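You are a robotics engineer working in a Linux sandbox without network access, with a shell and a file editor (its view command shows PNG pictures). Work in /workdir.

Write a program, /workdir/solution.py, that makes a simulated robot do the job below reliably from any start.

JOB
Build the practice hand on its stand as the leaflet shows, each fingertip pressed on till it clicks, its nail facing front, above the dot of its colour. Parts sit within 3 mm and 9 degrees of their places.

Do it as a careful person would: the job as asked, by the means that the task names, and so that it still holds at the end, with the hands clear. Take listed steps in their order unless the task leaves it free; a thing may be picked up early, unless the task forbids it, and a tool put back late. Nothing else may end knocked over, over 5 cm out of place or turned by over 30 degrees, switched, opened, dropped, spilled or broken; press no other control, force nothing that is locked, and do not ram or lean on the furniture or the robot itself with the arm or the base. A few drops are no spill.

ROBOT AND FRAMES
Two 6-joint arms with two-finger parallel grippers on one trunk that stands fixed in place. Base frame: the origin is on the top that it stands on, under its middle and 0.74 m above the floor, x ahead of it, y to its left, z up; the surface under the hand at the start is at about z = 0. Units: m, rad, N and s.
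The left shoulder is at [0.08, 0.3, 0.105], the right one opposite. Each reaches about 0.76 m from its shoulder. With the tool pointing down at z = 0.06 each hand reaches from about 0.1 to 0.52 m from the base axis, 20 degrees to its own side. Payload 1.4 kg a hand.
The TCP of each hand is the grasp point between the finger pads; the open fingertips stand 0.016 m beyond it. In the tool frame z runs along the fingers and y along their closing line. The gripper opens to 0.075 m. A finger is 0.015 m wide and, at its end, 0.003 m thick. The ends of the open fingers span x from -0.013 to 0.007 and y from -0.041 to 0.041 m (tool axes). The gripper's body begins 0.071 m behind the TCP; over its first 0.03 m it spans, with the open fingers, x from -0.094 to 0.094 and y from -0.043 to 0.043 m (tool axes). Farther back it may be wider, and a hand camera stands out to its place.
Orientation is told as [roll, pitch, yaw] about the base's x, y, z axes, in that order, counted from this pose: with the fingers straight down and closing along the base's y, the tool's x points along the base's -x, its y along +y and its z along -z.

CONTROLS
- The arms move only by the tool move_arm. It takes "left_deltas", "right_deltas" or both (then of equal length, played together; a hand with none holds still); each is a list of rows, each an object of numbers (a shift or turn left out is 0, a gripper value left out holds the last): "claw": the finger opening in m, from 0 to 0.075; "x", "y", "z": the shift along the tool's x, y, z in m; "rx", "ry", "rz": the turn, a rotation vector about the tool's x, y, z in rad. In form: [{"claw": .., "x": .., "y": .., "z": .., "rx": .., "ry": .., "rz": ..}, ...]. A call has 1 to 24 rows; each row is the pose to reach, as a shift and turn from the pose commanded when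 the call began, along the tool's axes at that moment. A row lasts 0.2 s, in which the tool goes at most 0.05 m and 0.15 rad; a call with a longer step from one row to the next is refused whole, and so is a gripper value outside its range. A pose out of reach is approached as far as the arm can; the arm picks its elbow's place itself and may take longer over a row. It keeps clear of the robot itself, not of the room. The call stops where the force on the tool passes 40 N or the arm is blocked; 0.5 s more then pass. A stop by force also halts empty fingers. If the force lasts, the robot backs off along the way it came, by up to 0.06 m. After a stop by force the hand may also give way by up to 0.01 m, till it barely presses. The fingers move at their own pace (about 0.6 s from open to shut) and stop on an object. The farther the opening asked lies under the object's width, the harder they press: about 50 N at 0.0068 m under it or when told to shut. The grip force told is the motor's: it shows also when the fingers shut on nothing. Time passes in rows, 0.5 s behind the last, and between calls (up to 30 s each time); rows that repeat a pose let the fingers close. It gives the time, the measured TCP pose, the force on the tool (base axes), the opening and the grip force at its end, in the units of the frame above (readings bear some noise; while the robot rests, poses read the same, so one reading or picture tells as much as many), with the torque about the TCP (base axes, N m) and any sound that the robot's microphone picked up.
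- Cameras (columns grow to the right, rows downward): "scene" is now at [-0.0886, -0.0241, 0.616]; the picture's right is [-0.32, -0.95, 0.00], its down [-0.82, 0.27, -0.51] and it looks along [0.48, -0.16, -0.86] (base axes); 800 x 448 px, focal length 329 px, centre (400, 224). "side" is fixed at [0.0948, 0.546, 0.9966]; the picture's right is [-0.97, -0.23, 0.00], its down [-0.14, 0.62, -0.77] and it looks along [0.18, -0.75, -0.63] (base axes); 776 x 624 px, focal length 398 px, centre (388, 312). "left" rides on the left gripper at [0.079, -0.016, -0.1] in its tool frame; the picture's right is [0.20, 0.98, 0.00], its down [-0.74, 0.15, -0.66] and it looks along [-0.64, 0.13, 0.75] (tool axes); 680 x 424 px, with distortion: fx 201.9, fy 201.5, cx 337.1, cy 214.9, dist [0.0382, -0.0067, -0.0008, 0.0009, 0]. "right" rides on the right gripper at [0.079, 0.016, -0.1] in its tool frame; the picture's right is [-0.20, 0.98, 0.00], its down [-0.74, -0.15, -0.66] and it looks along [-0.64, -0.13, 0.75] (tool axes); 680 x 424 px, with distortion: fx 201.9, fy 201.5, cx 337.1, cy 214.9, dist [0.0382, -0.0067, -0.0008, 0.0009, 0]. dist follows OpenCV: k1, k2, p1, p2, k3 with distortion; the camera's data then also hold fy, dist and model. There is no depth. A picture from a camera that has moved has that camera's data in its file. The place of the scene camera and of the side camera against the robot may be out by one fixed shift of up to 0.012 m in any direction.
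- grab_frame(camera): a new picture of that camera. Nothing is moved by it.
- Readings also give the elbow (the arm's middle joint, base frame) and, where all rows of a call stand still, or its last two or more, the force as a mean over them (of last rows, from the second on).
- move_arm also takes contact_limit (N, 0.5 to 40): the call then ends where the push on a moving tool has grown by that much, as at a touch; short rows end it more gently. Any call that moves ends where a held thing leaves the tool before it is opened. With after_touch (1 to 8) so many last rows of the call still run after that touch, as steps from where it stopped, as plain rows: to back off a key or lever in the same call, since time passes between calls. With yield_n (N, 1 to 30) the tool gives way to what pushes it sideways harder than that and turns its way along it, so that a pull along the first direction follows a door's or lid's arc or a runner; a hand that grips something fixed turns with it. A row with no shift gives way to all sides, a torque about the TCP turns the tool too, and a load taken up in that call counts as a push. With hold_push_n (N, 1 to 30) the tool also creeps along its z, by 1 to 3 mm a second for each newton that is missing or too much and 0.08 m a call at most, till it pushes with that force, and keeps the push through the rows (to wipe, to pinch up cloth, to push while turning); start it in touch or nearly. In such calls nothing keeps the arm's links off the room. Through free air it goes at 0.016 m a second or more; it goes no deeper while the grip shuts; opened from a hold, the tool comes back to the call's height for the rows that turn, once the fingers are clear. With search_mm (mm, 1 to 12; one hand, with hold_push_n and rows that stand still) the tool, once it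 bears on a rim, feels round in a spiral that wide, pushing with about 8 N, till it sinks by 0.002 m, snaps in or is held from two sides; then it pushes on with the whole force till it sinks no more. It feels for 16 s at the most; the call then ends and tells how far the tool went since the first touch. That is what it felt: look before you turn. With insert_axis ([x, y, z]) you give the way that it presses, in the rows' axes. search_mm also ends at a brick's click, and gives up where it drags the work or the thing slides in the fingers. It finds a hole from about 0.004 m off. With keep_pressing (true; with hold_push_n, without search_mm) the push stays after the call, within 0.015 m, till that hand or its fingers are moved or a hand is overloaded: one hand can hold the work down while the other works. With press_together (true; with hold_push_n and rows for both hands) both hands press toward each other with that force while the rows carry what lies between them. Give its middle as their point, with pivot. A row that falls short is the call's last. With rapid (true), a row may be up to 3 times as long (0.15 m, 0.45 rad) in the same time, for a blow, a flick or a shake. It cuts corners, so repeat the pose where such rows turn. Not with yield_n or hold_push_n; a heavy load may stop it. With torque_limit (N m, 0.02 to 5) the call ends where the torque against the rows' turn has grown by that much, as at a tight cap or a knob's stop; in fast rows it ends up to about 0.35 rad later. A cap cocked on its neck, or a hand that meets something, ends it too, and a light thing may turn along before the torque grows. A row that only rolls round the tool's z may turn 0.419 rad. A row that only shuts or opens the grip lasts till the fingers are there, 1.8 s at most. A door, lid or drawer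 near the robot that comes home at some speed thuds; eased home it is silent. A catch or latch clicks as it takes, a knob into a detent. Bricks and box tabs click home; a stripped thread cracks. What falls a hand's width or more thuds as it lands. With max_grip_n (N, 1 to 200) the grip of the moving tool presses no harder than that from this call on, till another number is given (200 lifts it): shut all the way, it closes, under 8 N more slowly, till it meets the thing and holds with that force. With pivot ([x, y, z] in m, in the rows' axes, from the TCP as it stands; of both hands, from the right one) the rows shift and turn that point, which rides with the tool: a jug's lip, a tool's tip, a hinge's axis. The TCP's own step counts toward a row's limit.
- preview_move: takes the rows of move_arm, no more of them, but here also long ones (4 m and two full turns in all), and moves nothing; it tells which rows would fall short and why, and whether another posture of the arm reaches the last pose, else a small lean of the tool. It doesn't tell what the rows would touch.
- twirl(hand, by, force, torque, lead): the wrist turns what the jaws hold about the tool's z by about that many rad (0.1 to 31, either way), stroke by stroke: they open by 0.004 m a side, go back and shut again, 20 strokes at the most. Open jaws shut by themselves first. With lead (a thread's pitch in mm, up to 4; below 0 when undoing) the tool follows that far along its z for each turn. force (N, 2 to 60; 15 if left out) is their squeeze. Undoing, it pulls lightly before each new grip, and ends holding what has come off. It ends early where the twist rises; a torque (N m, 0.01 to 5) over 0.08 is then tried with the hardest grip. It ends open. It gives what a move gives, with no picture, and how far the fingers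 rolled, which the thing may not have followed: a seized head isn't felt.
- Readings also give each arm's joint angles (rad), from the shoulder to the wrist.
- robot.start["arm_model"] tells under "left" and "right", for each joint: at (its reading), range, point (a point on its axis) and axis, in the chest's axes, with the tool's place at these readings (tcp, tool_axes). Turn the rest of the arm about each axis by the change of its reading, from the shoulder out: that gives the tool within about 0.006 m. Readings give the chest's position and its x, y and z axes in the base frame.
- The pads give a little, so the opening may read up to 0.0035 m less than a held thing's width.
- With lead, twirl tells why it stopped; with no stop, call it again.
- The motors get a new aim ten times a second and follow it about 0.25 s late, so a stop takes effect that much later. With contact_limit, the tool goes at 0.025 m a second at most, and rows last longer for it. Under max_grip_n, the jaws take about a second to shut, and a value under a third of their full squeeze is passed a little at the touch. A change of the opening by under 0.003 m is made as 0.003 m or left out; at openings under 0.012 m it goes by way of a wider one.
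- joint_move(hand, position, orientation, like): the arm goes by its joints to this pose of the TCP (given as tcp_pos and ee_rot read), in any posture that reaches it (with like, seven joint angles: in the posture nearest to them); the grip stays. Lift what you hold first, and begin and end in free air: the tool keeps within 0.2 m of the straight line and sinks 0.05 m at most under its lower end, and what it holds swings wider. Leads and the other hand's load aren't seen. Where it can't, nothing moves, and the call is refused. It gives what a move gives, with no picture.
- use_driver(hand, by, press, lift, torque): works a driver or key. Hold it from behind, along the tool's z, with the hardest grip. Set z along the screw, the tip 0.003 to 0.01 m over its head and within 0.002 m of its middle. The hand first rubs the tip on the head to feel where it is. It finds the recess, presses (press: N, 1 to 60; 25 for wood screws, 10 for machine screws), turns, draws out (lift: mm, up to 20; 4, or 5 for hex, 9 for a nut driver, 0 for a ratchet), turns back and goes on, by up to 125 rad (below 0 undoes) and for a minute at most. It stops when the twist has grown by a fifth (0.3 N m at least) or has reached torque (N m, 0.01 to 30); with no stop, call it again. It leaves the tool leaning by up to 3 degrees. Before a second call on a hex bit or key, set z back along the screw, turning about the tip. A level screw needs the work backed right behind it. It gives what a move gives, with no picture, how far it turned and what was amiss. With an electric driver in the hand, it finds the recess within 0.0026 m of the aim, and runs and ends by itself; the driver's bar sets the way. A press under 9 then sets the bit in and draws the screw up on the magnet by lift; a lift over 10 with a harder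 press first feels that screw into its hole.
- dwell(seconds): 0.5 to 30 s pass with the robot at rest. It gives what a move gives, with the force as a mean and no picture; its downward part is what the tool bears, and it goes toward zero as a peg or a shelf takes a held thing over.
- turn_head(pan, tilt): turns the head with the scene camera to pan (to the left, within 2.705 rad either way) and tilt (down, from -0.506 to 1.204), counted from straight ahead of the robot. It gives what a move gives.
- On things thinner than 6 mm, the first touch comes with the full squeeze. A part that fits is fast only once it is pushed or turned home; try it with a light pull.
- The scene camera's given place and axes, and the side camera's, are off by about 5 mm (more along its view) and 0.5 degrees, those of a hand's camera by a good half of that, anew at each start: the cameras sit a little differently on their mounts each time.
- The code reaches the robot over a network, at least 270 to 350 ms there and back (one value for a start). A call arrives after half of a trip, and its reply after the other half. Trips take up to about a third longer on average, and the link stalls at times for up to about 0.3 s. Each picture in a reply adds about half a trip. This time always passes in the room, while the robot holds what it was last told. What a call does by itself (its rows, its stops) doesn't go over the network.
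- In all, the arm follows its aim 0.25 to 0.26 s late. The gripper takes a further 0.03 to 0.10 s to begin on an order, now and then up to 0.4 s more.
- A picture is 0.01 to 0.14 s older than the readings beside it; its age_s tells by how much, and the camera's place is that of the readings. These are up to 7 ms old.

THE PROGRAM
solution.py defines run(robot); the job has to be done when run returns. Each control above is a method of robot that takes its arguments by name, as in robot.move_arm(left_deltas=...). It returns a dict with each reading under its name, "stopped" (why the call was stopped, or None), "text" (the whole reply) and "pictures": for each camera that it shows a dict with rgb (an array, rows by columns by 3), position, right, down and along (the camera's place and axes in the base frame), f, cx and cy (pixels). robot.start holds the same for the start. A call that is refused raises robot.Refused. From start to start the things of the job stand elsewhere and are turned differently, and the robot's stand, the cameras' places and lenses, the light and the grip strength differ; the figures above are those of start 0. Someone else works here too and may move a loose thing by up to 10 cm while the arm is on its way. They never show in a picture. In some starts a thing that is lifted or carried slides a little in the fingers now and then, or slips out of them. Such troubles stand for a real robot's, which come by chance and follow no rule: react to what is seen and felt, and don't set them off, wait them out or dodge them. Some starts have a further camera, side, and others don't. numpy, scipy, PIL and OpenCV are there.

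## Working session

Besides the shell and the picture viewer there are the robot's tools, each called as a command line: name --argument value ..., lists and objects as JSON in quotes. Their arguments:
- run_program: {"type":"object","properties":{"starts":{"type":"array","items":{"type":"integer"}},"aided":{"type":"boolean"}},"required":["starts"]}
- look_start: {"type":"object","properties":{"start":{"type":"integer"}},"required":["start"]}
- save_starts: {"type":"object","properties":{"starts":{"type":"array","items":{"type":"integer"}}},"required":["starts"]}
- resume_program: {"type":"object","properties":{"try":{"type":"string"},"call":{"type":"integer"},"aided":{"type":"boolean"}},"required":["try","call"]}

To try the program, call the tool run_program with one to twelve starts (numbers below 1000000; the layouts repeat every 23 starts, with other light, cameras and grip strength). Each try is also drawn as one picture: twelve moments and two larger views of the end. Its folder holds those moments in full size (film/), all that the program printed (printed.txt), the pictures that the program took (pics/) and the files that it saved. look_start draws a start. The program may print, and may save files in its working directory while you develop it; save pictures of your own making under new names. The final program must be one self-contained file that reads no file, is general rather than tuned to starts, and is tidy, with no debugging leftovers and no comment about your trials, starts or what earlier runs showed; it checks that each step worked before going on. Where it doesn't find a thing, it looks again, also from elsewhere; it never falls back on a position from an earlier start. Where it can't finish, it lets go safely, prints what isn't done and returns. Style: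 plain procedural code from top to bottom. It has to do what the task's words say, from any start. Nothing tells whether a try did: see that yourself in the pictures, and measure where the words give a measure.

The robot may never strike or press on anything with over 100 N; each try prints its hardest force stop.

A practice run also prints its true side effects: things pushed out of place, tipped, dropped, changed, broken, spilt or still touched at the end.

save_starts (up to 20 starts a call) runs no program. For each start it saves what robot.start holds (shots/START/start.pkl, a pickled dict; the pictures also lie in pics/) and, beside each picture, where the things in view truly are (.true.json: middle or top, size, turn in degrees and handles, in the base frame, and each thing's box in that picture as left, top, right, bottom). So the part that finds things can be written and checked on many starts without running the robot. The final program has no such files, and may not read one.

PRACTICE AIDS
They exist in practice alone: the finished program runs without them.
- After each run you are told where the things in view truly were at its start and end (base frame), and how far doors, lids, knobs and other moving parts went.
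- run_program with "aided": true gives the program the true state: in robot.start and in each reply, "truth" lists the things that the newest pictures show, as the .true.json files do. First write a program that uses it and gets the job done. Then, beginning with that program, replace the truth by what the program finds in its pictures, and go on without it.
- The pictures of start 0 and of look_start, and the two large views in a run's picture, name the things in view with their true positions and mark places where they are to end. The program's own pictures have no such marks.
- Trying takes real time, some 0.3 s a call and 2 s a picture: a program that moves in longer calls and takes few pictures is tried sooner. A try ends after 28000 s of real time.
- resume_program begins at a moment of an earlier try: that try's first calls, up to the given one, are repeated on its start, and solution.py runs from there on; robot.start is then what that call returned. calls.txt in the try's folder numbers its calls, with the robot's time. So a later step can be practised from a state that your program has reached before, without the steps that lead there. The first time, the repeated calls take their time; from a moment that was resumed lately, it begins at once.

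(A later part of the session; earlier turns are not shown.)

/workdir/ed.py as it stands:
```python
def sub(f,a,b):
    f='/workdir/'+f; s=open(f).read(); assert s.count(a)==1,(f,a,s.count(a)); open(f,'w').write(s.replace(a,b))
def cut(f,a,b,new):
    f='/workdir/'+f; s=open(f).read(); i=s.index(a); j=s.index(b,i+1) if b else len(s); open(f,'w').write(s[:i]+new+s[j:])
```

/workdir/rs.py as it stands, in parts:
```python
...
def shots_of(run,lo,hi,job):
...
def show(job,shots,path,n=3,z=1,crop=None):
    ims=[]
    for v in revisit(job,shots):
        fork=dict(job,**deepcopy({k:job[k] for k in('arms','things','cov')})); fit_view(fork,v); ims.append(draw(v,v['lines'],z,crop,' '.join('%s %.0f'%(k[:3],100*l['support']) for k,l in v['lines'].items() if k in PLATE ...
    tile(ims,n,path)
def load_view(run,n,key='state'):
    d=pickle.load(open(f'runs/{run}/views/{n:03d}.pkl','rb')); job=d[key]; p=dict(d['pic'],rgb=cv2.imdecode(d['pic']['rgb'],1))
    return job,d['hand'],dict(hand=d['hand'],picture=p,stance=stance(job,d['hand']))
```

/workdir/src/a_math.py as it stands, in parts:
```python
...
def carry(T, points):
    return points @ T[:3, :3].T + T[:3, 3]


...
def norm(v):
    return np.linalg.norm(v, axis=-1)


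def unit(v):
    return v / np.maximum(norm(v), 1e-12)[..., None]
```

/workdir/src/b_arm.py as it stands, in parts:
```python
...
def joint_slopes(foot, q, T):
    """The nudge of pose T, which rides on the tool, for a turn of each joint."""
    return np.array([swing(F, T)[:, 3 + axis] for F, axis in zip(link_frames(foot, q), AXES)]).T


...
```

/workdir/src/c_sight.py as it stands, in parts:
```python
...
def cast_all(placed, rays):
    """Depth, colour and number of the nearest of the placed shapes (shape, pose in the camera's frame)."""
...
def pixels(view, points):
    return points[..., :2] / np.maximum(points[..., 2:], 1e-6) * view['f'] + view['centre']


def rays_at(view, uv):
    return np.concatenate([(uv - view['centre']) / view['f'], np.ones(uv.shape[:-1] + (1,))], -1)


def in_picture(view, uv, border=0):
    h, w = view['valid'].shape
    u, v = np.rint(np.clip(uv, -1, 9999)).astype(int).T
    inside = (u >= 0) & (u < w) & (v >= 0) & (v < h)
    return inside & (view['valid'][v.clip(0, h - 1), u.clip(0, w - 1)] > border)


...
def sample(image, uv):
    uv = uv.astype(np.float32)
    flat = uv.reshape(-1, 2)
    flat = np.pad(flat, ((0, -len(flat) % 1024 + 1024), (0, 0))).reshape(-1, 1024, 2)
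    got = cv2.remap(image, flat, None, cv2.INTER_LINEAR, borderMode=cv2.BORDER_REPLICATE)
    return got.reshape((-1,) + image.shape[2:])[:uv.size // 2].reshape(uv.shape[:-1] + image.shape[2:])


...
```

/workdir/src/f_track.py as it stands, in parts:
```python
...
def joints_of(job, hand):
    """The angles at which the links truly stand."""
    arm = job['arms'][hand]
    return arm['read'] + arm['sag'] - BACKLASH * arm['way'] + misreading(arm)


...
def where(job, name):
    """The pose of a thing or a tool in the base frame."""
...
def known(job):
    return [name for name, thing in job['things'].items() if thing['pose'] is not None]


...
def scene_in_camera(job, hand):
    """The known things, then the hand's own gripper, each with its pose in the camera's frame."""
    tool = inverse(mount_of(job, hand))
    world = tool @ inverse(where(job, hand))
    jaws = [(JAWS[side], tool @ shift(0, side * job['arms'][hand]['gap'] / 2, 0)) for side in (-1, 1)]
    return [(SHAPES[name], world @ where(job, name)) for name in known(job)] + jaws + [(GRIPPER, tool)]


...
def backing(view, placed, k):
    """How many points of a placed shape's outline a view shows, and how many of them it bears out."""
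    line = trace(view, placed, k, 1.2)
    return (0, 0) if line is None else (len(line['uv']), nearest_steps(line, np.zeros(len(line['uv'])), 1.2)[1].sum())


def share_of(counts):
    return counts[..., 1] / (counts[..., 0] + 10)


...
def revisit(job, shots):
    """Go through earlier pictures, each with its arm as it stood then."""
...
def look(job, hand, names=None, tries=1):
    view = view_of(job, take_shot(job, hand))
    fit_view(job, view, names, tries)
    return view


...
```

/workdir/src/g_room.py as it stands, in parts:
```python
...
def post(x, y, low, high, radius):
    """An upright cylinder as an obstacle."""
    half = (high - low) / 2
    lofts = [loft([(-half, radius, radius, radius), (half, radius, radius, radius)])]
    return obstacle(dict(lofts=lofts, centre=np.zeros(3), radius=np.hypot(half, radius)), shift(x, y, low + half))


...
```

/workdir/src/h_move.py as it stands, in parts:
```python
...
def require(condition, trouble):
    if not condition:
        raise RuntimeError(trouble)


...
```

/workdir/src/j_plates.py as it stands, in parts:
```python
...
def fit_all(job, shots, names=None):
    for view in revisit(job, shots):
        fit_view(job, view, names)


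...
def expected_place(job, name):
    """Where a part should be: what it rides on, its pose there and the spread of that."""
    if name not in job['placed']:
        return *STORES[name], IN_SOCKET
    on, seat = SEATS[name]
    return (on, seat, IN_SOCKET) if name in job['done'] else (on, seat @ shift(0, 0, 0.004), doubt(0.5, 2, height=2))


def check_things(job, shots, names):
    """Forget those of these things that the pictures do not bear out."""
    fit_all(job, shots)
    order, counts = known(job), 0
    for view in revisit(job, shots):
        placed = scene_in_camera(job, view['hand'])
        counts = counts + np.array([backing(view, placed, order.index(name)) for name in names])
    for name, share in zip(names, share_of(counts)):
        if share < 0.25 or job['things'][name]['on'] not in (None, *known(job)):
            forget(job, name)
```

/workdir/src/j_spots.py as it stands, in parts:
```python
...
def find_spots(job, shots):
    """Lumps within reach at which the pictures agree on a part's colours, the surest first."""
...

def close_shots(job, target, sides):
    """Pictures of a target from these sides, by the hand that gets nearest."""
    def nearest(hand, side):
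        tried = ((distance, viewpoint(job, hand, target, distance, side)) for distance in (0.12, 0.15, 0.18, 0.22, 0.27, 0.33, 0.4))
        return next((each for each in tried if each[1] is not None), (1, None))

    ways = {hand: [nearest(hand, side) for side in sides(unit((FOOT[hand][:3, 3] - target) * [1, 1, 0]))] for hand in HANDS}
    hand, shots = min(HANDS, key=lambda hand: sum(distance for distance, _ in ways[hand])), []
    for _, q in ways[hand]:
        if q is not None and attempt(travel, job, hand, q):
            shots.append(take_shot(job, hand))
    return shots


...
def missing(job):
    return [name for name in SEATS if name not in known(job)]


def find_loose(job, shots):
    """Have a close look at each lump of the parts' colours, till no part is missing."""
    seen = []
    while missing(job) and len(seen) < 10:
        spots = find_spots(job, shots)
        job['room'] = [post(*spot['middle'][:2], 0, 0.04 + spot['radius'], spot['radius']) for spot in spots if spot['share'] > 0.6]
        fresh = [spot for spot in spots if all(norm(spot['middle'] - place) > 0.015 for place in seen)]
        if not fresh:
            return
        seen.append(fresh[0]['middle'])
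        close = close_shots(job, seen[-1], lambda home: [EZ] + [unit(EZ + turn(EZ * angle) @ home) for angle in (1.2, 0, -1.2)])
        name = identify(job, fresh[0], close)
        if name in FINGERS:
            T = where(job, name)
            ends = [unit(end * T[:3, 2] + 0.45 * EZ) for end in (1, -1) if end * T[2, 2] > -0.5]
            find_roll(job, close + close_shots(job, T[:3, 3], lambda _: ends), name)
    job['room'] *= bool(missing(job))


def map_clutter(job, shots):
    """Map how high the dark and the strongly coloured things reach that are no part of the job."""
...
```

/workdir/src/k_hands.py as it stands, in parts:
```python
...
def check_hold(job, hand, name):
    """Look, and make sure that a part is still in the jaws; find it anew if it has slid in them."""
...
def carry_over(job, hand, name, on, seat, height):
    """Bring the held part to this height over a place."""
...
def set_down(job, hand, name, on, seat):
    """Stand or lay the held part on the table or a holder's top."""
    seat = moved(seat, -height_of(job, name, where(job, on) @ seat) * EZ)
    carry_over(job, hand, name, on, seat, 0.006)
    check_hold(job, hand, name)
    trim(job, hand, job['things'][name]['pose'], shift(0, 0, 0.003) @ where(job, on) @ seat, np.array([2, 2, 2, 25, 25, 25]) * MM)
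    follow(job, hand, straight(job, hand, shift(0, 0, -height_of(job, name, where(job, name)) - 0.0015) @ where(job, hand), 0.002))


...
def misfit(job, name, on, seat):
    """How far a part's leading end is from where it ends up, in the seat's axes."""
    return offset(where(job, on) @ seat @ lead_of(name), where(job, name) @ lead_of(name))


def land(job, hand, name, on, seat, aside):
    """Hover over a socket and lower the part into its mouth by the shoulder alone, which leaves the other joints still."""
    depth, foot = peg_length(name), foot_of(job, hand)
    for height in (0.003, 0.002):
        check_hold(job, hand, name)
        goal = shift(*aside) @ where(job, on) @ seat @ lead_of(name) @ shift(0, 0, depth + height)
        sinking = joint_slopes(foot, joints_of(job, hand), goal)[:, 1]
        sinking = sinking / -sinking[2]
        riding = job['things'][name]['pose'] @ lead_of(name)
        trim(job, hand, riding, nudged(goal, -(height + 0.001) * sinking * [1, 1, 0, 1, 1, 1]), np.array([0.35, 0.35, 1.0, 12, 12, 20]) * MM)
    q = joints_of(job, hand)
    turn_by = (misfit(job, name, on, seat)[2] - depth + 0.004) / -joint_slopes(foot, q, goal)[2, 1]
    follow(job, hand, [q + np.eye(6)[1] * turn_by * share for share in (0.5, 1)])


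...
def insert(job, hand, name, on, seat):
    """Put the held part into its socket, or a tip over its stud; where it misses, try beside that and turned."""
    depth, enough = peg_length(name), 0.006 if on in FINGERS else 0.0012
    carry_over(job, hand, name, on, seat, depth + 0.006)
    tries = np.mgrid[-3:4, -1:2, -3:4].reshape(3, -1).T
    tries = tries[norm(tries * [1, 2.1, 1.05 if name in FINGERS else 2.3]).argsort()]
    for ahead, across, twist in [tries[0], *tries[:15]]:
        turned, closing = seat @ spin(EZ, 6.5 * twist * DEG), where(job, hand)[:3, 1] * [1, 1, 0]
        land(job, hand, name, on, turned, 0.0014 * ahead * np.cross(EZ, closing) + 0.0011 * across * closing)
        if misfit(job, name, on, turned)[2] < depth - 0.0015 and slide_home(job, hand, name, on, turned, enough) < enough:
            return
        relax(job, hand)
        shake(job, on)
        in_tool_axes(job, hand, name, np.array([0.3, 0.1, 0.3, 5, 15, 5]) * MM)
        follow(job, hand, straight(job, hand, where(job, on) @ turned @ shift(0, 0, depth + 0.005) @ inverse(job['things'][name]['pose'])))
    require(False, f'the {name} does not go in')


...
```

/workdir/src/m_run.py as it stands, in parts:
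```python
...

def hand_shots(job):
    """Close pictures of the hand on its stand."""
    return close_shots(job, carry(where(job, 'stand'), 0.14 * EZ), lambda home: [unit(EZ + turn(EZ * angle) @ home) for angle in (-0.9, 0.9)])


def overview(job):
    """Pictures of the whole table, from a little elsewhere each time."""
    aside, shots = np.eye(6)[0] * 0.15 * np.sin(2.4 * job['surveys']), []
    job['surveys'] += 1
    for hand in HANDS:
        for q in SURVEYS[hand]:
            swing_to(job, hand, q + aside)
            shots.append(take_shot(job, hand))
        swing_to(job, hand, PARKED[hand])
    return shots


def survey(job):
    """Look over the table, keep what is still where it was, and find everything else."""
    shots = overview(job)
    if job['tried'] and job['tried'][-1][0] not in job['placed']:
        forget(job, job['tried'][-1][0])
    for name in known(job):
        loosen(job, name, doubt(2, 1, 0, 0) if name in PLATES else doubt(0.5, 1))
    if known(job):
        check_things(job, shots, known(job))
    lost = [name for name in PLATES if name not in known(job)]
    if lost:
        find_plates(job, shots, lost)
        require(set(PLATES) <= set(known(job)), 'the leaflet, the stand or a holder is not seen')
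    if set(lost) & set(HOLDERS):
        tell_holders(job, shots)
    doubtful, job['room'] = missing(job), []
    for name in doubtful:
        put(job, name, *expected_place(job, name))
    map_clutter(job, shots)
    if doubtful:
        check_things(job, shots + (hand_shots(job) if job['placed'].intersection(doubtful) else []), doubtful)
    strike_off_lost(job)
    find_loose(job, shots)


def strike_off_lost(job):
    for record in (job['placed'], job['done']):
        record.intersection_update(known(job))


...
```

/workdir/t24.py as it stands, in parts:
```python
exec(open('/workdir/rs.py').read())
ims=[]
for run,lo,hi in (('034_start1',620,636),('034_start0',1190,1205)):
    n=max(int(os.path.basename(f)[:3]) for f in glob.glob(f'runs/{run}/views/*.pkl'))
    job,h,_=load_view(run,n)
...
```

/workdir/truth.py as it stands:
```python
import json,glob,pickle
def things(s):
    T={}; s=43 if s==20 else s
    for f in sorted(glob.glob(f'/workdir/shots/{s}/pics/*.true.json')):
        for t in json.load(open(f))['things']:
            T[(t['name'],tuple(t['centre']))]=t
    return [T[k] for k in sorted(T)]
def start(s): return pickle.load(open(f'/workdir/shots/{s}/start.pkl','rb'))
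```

View /workdir/v/a.png

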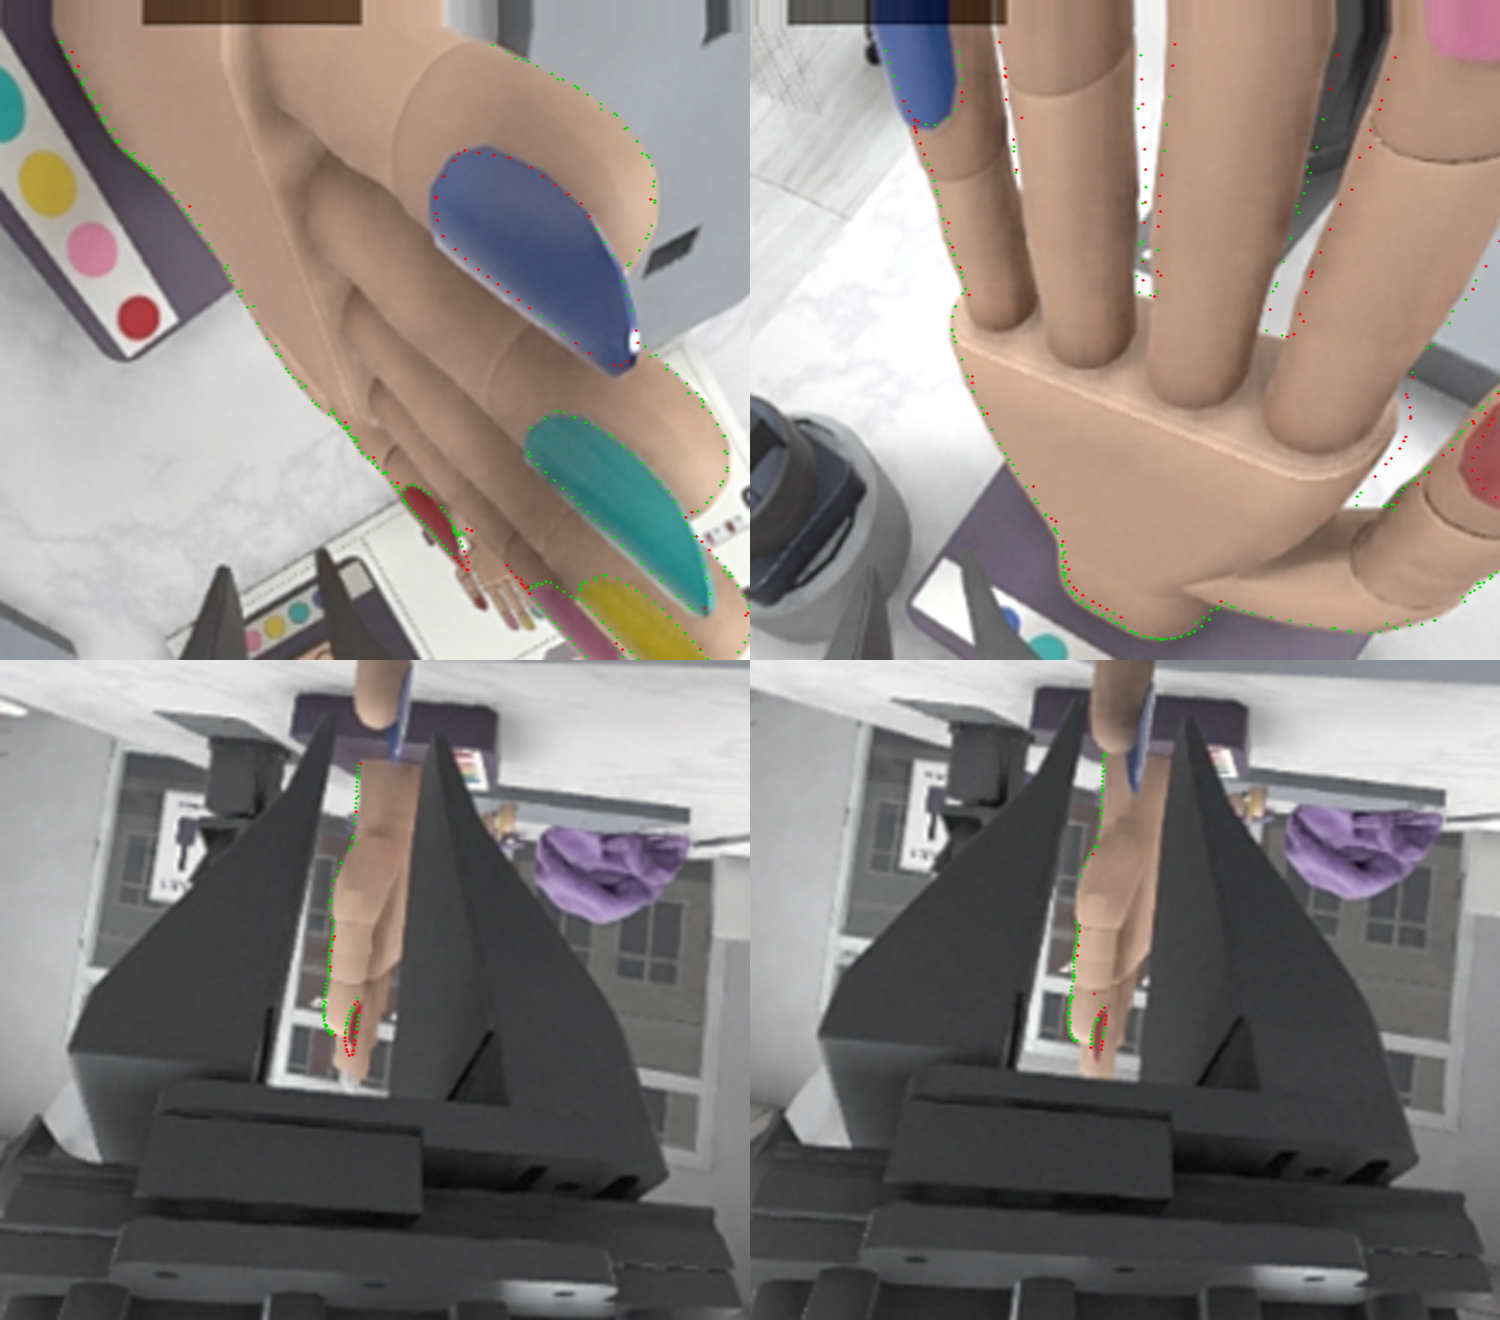

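```bash
cd /workdir; awk '/PLAN (teal|pink|yellow) tip L/{p=1} /engaged/{p=0} p' runs/034_start0/log.txt | grep -v "trim\|grasp" | sed 's/leae [0-9]* //' | cut -c1-170
```

```text
PLAN teal tip L t45 p180 SEAT 2.8 cpu 156 call 954
  look 209 lift? sta 76 palh 84 yelw 33 teat 57 | 0.2 0.1 -0.2 1.5 -5.4 -5.3 ERR 1.3 0.4 0.2 tilt 0/1 yaw 1
   search teal tip False
  look 210 carry_over? finr 94 ind 75 yelw 52 teat 68 blut 55 | -0.0 0.0 0.1 -2.9 1.1 -5.7 ERR 0.6 0.6 -0.1 tilt 0/0 yaw -0
  look 211 carry_over? finr 94 ind 78 yelw 54 teat 68 blut 55 | 0.0 -0.0 0.0 -1.7 -1.0 -3.8 ERR 0.5 0.6 -0.1 tilt 0/0 yaw -0
  look 212 land? finr 93 pal 75 ind 72 redi 52 teat 56 | 0.0 -0.0 0.0 -0.5 0.4 -3.7 ERR 0.2 0.7 0.1 tilt 1/1 yaw -1
   search teal tip False
  look 213 land? finr 94 pal 77 ind 66 redi 32 teat 60 | -0.0 -0.0 0.0 -0.7 1.8 -1.8 ERR 0.6 -0.0 -0.1 tilt 1/0 yaw -0
   land 0.0 0.0 : -2.1 0.4 0.0 8.1 -12.6 -6.2 F -4 8 -6 gap 14.6
  look 214 land? finr 89 pal 76 ind 69 redi 58 teat 51 | -0.2 -0.0 0.2 -2.4 11.5 -0.1 ERR 1.1 0.4 -0.3 tilt 1/2 yaw -1
   search teal tip False
  look 215 land? finr 93 pal 76 ind 78 redi 57 teat 58 | -0.3 -0.1 0.1 -3.6 12.3 -0.8 ERR 0.7 0.6 -0.0 tilt 2/2 yaw -0
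   land 0.0 0.0 : -2.4 -0.1 -2.6 0.8 8.9 -7.2 F 0 0 0 gap 14.6
   push 1.4 2N : -0.6 0.7 5.7 -4.5 20.8 -6.5 F 4 -7 8 gap 14.6
PLAN pink tip L t35 p180 SEAT 2.3 cpu 168 call 1046
  look 231 lift? sta 77 palh 90 pint 68 | -0.2 0.3 0.1 3.3 6.3 2.7 ERR -0.5 0.2 0.8 tilt 1/0 yaw -1
  look 232 carry_over? sta 93 finr 95 wri 76 pal 66 thu 62 ind 66 lonf 66 redi 27 pint 62 yelw 43 | -0.1 -0.1 -0.0 -1.6 5.5 -4.5 ERR 2.5 0.0 0.2 tilt 1/1 yaw -1
  look 233 carry_over? sta 93 finr 96 wri 78 pal 67 thu 67 ind 71 lonf 66 redi 27 pint 63 yelw 44 | -0.1 0.0 -0.0 1.2 5.8 -5.3 ERR 2.4 -0.1 0.2 tilt 2/1 yaw -1
  look 234 land? sta 93 finr 89 wri 77 pal 65 thu 61 ind 81 redi 32 pint 67 yelw 41 | -0.1 -0.0 0.0 -0.1 6.5 -4.1 ERR 2.5 0.5 0.4 tilt 2/1 yaw -2
  look 235 land? sta 95 finr 93 wri 84 pal 70 thu 54 ind 71 redi 37 pint 56 yelw 40 | -0.1 0.0 0.0 0.9 4.6 -5.1 ERR 2.8 0.1 0.6 tilt 1/1 yaw -2
   search pink tip False
   land 0.0 0.0 : -2.1 0.6 0.4 6.8 4.4 -20.4 F -2 4 -3 gap 14.6
  look 236 land? sta 95 finr 93 wri 76 pal 70 thu 65 ind 75 redi 36 pint 57 yelw 43 | -0.0 -0.1 -0.0 -3.5 2.1 -0.6 ERR 3.1 -0.1 0.7 tilt 1/2 yaw -2
  look 237 land? sta 95 finr 94 wri 85 pal 71 thu 70 ind 78 redi 45 pint 56 yelw 39 | -0.0 -0.1 -0.0 -2.9 0.9 0.5 ERR 2.9 -0.4 0.4 tilt 0/2 yaw -2
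   land 0.0 0.0 : -0.2 -0.7 -3.1 8.7 -12.8 2.7 F 0 -0 1 gap 14.6
PLAN yellow tip L t45 p180 SEAT 3.1 cpu 178 call 1137
  look 253 lift? sta 63 finr 90 palh 92 yelw 65 | -0.1 -0.0 -0.0 -0.0 7.7 0.6 ERR 1.2 0.7 0.5 tilt 1/0 yaw -1
  look 254 carry_over? finr 95 pint 64 yelw 68 teat 69 | -0.0 0.1 0.1 0.4 14.4 3.3 ERR 1.3 -0.5 0.2 tilt 1/1 yaw -1
  look 255 carry_over? finr 97 pint 63 yelw 71 teat 72 | 0.0 -0.0 0.0 -2.0 4.7 -1.7 ERR 1.4 -0.5 0.2 tilt 1/1 yaw -1
  look 256 land? sta 93 finr 95 redi 41 pint 64 yelw 46 | -0.1 0.0 -0.0 0.6 3.3 2.2 ERR 0.7 -0.5 0.0 tilt 1/2 yaw -1
   search yellow tip False
  look 257 land? sta 94 finr 94 pal 78 redi 37 pint 60 yelw 49 teat 73 | -0.1 -0.0 0.0 -1.1 7.2 0.0 ERR 0.7 -0.7 -0.5 tilt 1/2 yaw -1
   land 0.0 0.0 : 2.0 0.7 -1.1 11.2 -11.4 -0.8 F -0 -2 2 gap 14.6
  look 258 land? sta 90 finr 91 redi 38 pint 62 yelw 43 | -0.1 -0.0 -0.1 -2.5 4.3 -4.8 ERR 1.8 0.2 0.7 tilt 1/3 yaw -1
  look 259 land? sta 91 finr 96 pal 77 redi 27 pint 51 yelw 55 | -0.0 -0.0 -0.0 -1.9 2.5 -7.4 ERR 2.0 -0.3 0.4 tilt 1/2 yaw -2
   land 0.0 0.0 : -0.6 -0.0 -2.1 14.2 -0.4 -32.3 F -3 8 -7 gap 14.6
   push 1.9 2N : -1.3 0.5 5.0 7.4 16.3 -18.3 F 4 -9 8 gap 14.6
```

```bash
cd /workdir; for d in runs/034_*; do echo $d $(stat -c %y $d/cp_*.pkl | sort | head -1 | cut -c12-19) $(stat -c %y $d/log.txt | cut -c12-19) $(wc -l < $d/calls.txt) $(grep -c grab $d/calls.txt); done; du -sh runs; df -h /workdir | tail -1; free -m; cat ed.py
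```

```text
runs/034_start0 05:02:20 05:59:00 1250 357
runs/034_start1 05:02:21 05:46:39 919 268
runs/034_start3 05:02:20 05:36:17 715 184
runs/034_start4 05:02:21 05:30:40 633 172
4.0G	runs
/dev/vda        252G  6.1G   76G   8% /
               total        used        free      shared  buff/cache   available
Mem:            3984         368        3516          13         338        3616
Swap:              0           0           0
def sub(f,a,b):
    f='/workdir/'+f; s=open(f).read(); assert s.count(a)==1,(f,a,s.count(a)); open(f,'w').write(s.replace(a,b))
def cut(f,a,b,new):
    f='/workdir/'+f; s=open(f).read(); i=s.index(a); j=s.index(b,i+1) if b else len(s); open(f,'w').write(s[:i]+new+s[j:])
```

```bash
cd /workdir; cat > e1.py <<'E'
from ed import *
# hold checks only in free air
sub('src/k_hands.py',"""    carry_over(job, hand, name, on, seat, 0.006)
    check_hold(job, hand, name)
""","""    carry_over(job, hand, name, on, seat, 0.006)
    look(job, hand)
""")
sub('src/k_hands.py',"""    for height in (0.003, 0.002):
        check_hold(job, hand, name)
""","""    for height in (0.003, 0.002):
        look(job, hand)
""")
sub('src/k_hands.py',"""    q = joints_of(job, hand)
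    turn_by = (misfit(job, name, on, seat)[2] - depth + 0.004) / -joint_slopes(foot, q, goal)[2, 1]
""","""    q, now = joints_of(job, hand), misfit(job, name, on, seat)
    require(norm(now[3:5]) < 4 * DEG and job['arms'][hand]['gap'] > 0.008, f'the {name} is not held upright over its place')
    turn_by = (now[2] - depth + 0.004) / -joint_slopes(foot, q, goal)[2, 1]
""")
sub('src/k_hands.py',"""    carry_over(job, hand, name, on, seat, depth + 0.006)
    tries = np.mgrid""","""    tries = np.mgrid""")
sub('src/k_hands.py',"""    for ahead, across, twist in [tries[0], *tries[:15]]:
        turned,""","""    for k, (ahead, across, twist) in enumerate([tries[0], *tries[:15]]):
        if k % 4 == 0:
            carry_over(job, hand, name, on, seat, depth + 0.006)
        turned,""")
# placed parts are judged by their colours
sub('src/j_plates.py',"""def check_things(job, shots, names):""",'''def filling(view, placed, k):
    """At how many points only placed shape k would show its colours in a view, and at how many they do show."""
    shape, T = placed[k]
    points = carry(T, np.vstack([shape['centre'] + (shape['coloured'] - shape['centre']) * t for t in (0.3, 0.6, 0.9)]))
    uv = pixels(view, points)
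    uv = uv[(points[:, 2] > 0.02) & in_picture(view, uv, 4)]
    _, colour, owner = cast_all(placed, rays_at(view, uv))
    telling = (owner == k) & (colour != STEEL) & (colour != cast_all(placed[:k] + placed[k + 1:], rays_at(view, uv))[1])
    shown = sum((sample(view['like'][c], uv[telling & (colour == c)]) > 0.3).sum() for c in np.unique(colour[telling]))
    return np.array([telling.sum(), shown]) * 100 / len(points)


def check_things(job, shots, names):''')
sub('src/j_plates.py',"""        counts = counts + np.array([backing(view, placed, order.index(name)) for name in names])
    for name, share in zip(names, share_of(counts)):
        if share < 0.25 or job""","""        counts = counts + np.array([(filling if name in job['placed'] else backing)(view, placed, order.index(name)) for name in names])
    for name, (count, shown) in zip(names, counts):
        gone = shown + 10 < 0.45 * count if name in job['placed'] else shown < 0.25 * (count + 10)
        if gone or job""")
sub('src/j_spots.py',"def close_shots(job, target, sides):","def close_shots(job, target, sides, least=0.12):")
sub('src/j_spots.py',"for distance in (0.12, 0.15, 0.18, 0.22, 0.27, 0.33, 0.4))","for distance in least + np.array([0, 0.03, 0.06, 0.1, 0.15, 0.21, 0.28]))")
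cut('src/m_run.py',"def hand_shots(job):","def overview",'''def hand_shots(job):
    """Pictures of the hand on its stand, from its front and its back."""
    stand = where(job, 'stand')
    return close_shots(job, carry(stand, 0.14 * EZ), lambda _: [unit(EZ + side * stand[:3, 1]) for side in (-1, 1)], 0.21)


''')
sub('src/j_spots.py',"""    seen = []
    while missing(job) and len(seen) < 10:
        spots = find_spots(job, shots)
        job['room'] = [post(*spot['middle'][:2], 0, 0.04 + spot['radius'], spot['radius']) for spot in spots if spot['share'] > 0.6]
""","""    seen, guard = [], [post(*where(job, 'stand')[:2, 3], 0, 0.25, 0.07)] * bool(job['tried'])
    while missing(job) and len(seen) < 10:
        spots = find_spots(job, shots)
        job['room'] = guard + [post(*spot['middle'][:2], 0, 0.04 + spot['radius'], spot['radius']) for spot in spots if spot['share'] > 0.6]
""")
sub('src/j_spots.py',"""        if not fresh:
            return
        seen.append""","""        if not fresh:
            break
        seen.append""")
sub('src/j_spots.py',"""    job['room'] *= bool(missing(job))""","""    job['room'] = job['room'][len(guard):] * bool(missing(job))""")
E
python e1.py; export OMP_NUM_THREADS=1 OPENBLAS_NUM_THREADS=1; cat > t25.py <<'E'
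exec(open('/workdir/rs.py').read())
run='034_start1'
n=max(int(os.path.basename(f)[:3]) for f in glob.glob(f'runs/{run}/views/*.pkl'))
def rep(job,sh,t):
    fit_all(job,sh); order=known(job); c=0
    names=[n for n in SEATS if n in order]
    for v in revisit(job,sh):
        placed=scene_in_camera(job,v['hand'])
        c=c+np.array([filling(v,placed,order.index(nm)) for nm in names])
    print(t,' '.join('%s %.0f/%.0f'%(nm[:3],b,a) for nm,(a,b) in zip(names,c)))
job,h,_=load_view(run,n); rep(job,shots_of(run,620,636,job)[-2:],'close')
for k in (2,3):
    job,h,_=load_view(run,n); _,sh=pickle.load(open(f'runs/{run}/survey{k}.pkl','rb')); sh=[dict(s,picture=dict(s['picture'],rgb=cv2.imdecode(s['picture']['rgb'],1))) for s in sh]
    t=time.time(); rep(job,sh,'survey'); print(time.time()-t)
# parts that are absent: the first survey
job,h,_=load_view(run,n); _,sh=pickle.load(open(f'runs/{run}/survey1.pkl','rb')); sh=[dict(s,picture=dict(s['picture'],rgb=cv2.imdecode(s['picture']['rgb'],1))) for s in sh]
rep(job,sh,'empty')
run='034_start0'
n=max(int(os.path.basename(f)[:3]) for f in glob.glob(f'runs/{run}/views/*.pkl'))
for k in (2,3,4,5):
    job,h,_=load_view(run,n); _,sh=pickle.load(open(f'runs/{run}/survey{k}.pkl','rb')); sh=[dict(s,picture=dict(s['picture'],rgb=cv2.imdecode(s['picture']['rgb'],1))) for s in sh]
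    rep(job,sh,'s0 survey%d'%k)
E
python t25.py
```

```text
close wri 27/27 pal 100/100 thu 25/25 ind 72/72 lon 70/71 rin 83/88 lit 69/69 red 119/134 pin 25/41 yel 56/67 tea 88/94 blu 99/134
survey wri 351/352 pal 351/352 thu 129/130 ind 114/114 lon 100/100 rin 73/73 lit 77/77 red 246/314 pin 231/302 yel 269/311 tea 221/296 blu 216/337
1.8376314640045166
survey wri 385/385 pal 264/264 thu 111/112 ind 134/134 lon 165/165 rin 134/134 lit 128/129 red 252/342 pin 258/313 yel 169/192 tea 134/174 blu 200/311
1.8158116340637207
empty wri 0/364 pal 0/293 thu 0/100 ind 0/134 lon 0/133 rin 0/111 lit 0/112 red 0/370 pin 0/308 yel 0/237 tea 0/226 blu 0/302
s0 survey2 wri 149/149 pal 186/186 thu 53/54 ind 83/83 lon 76/76 rin 35/35 lit 1/5 red 220/297 pin 8/222 yel 8/230 tea 4/139 blu 11/154
s0 survey3 wri 214/214 pal 195/197 thu 49/49 ind 100/101 lon 85/85 rin 52/52 lit 19/19 red 218/294 pin 5/243 yel 4/244 tea 4/243 blu 4/287
s0 survey4 wri 147/147 pal 181/182 thu 54/54 ind 83/83 lon 73/73 rin 36/36 lit 5/5 red 198/299 pin 4/222 yel 5/233 tea 4/142 blu 2/151
s0 survey5 wri 171/171 pal 186/187 thu 51/51 ind 101/101 lon 84/86 rin 51/53 lit 9/9 red 199/297 pin 177/225 yel 209/232 tea 192/239 blu 92/169
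```

```bash
cd /workdir; cat > e2.py <<'E'
from ed import *
sub('src/j_plates.py',"gone = shown + 10 < 0.45 * count if","gone = shown + 4 < 0.3 * count if")
cut('src/m_run.py',"    doubtful, job['room'] = missing(job), []","    strike_off_lost(job)\n    find_loose",'''    doubtful, job['room'] = [name for name in SEATS if name in missing(job) or name in job['placed']], []
    for name in missing(job):
        put(job, name, *expected_place(job, name))
    map_clutter(job, shots)
    if doubtful:
        check_things(job, shots + (hand_shots(job) if job['placed'] else []), doubtful)
''')
E
python e2.py; python -c "exec(open('/workdir/xl.py').read())"; rm -rf runs/02[0-5]_*/pics runs/01*/pics runs/00*/pics
```

```text
(no output)
```

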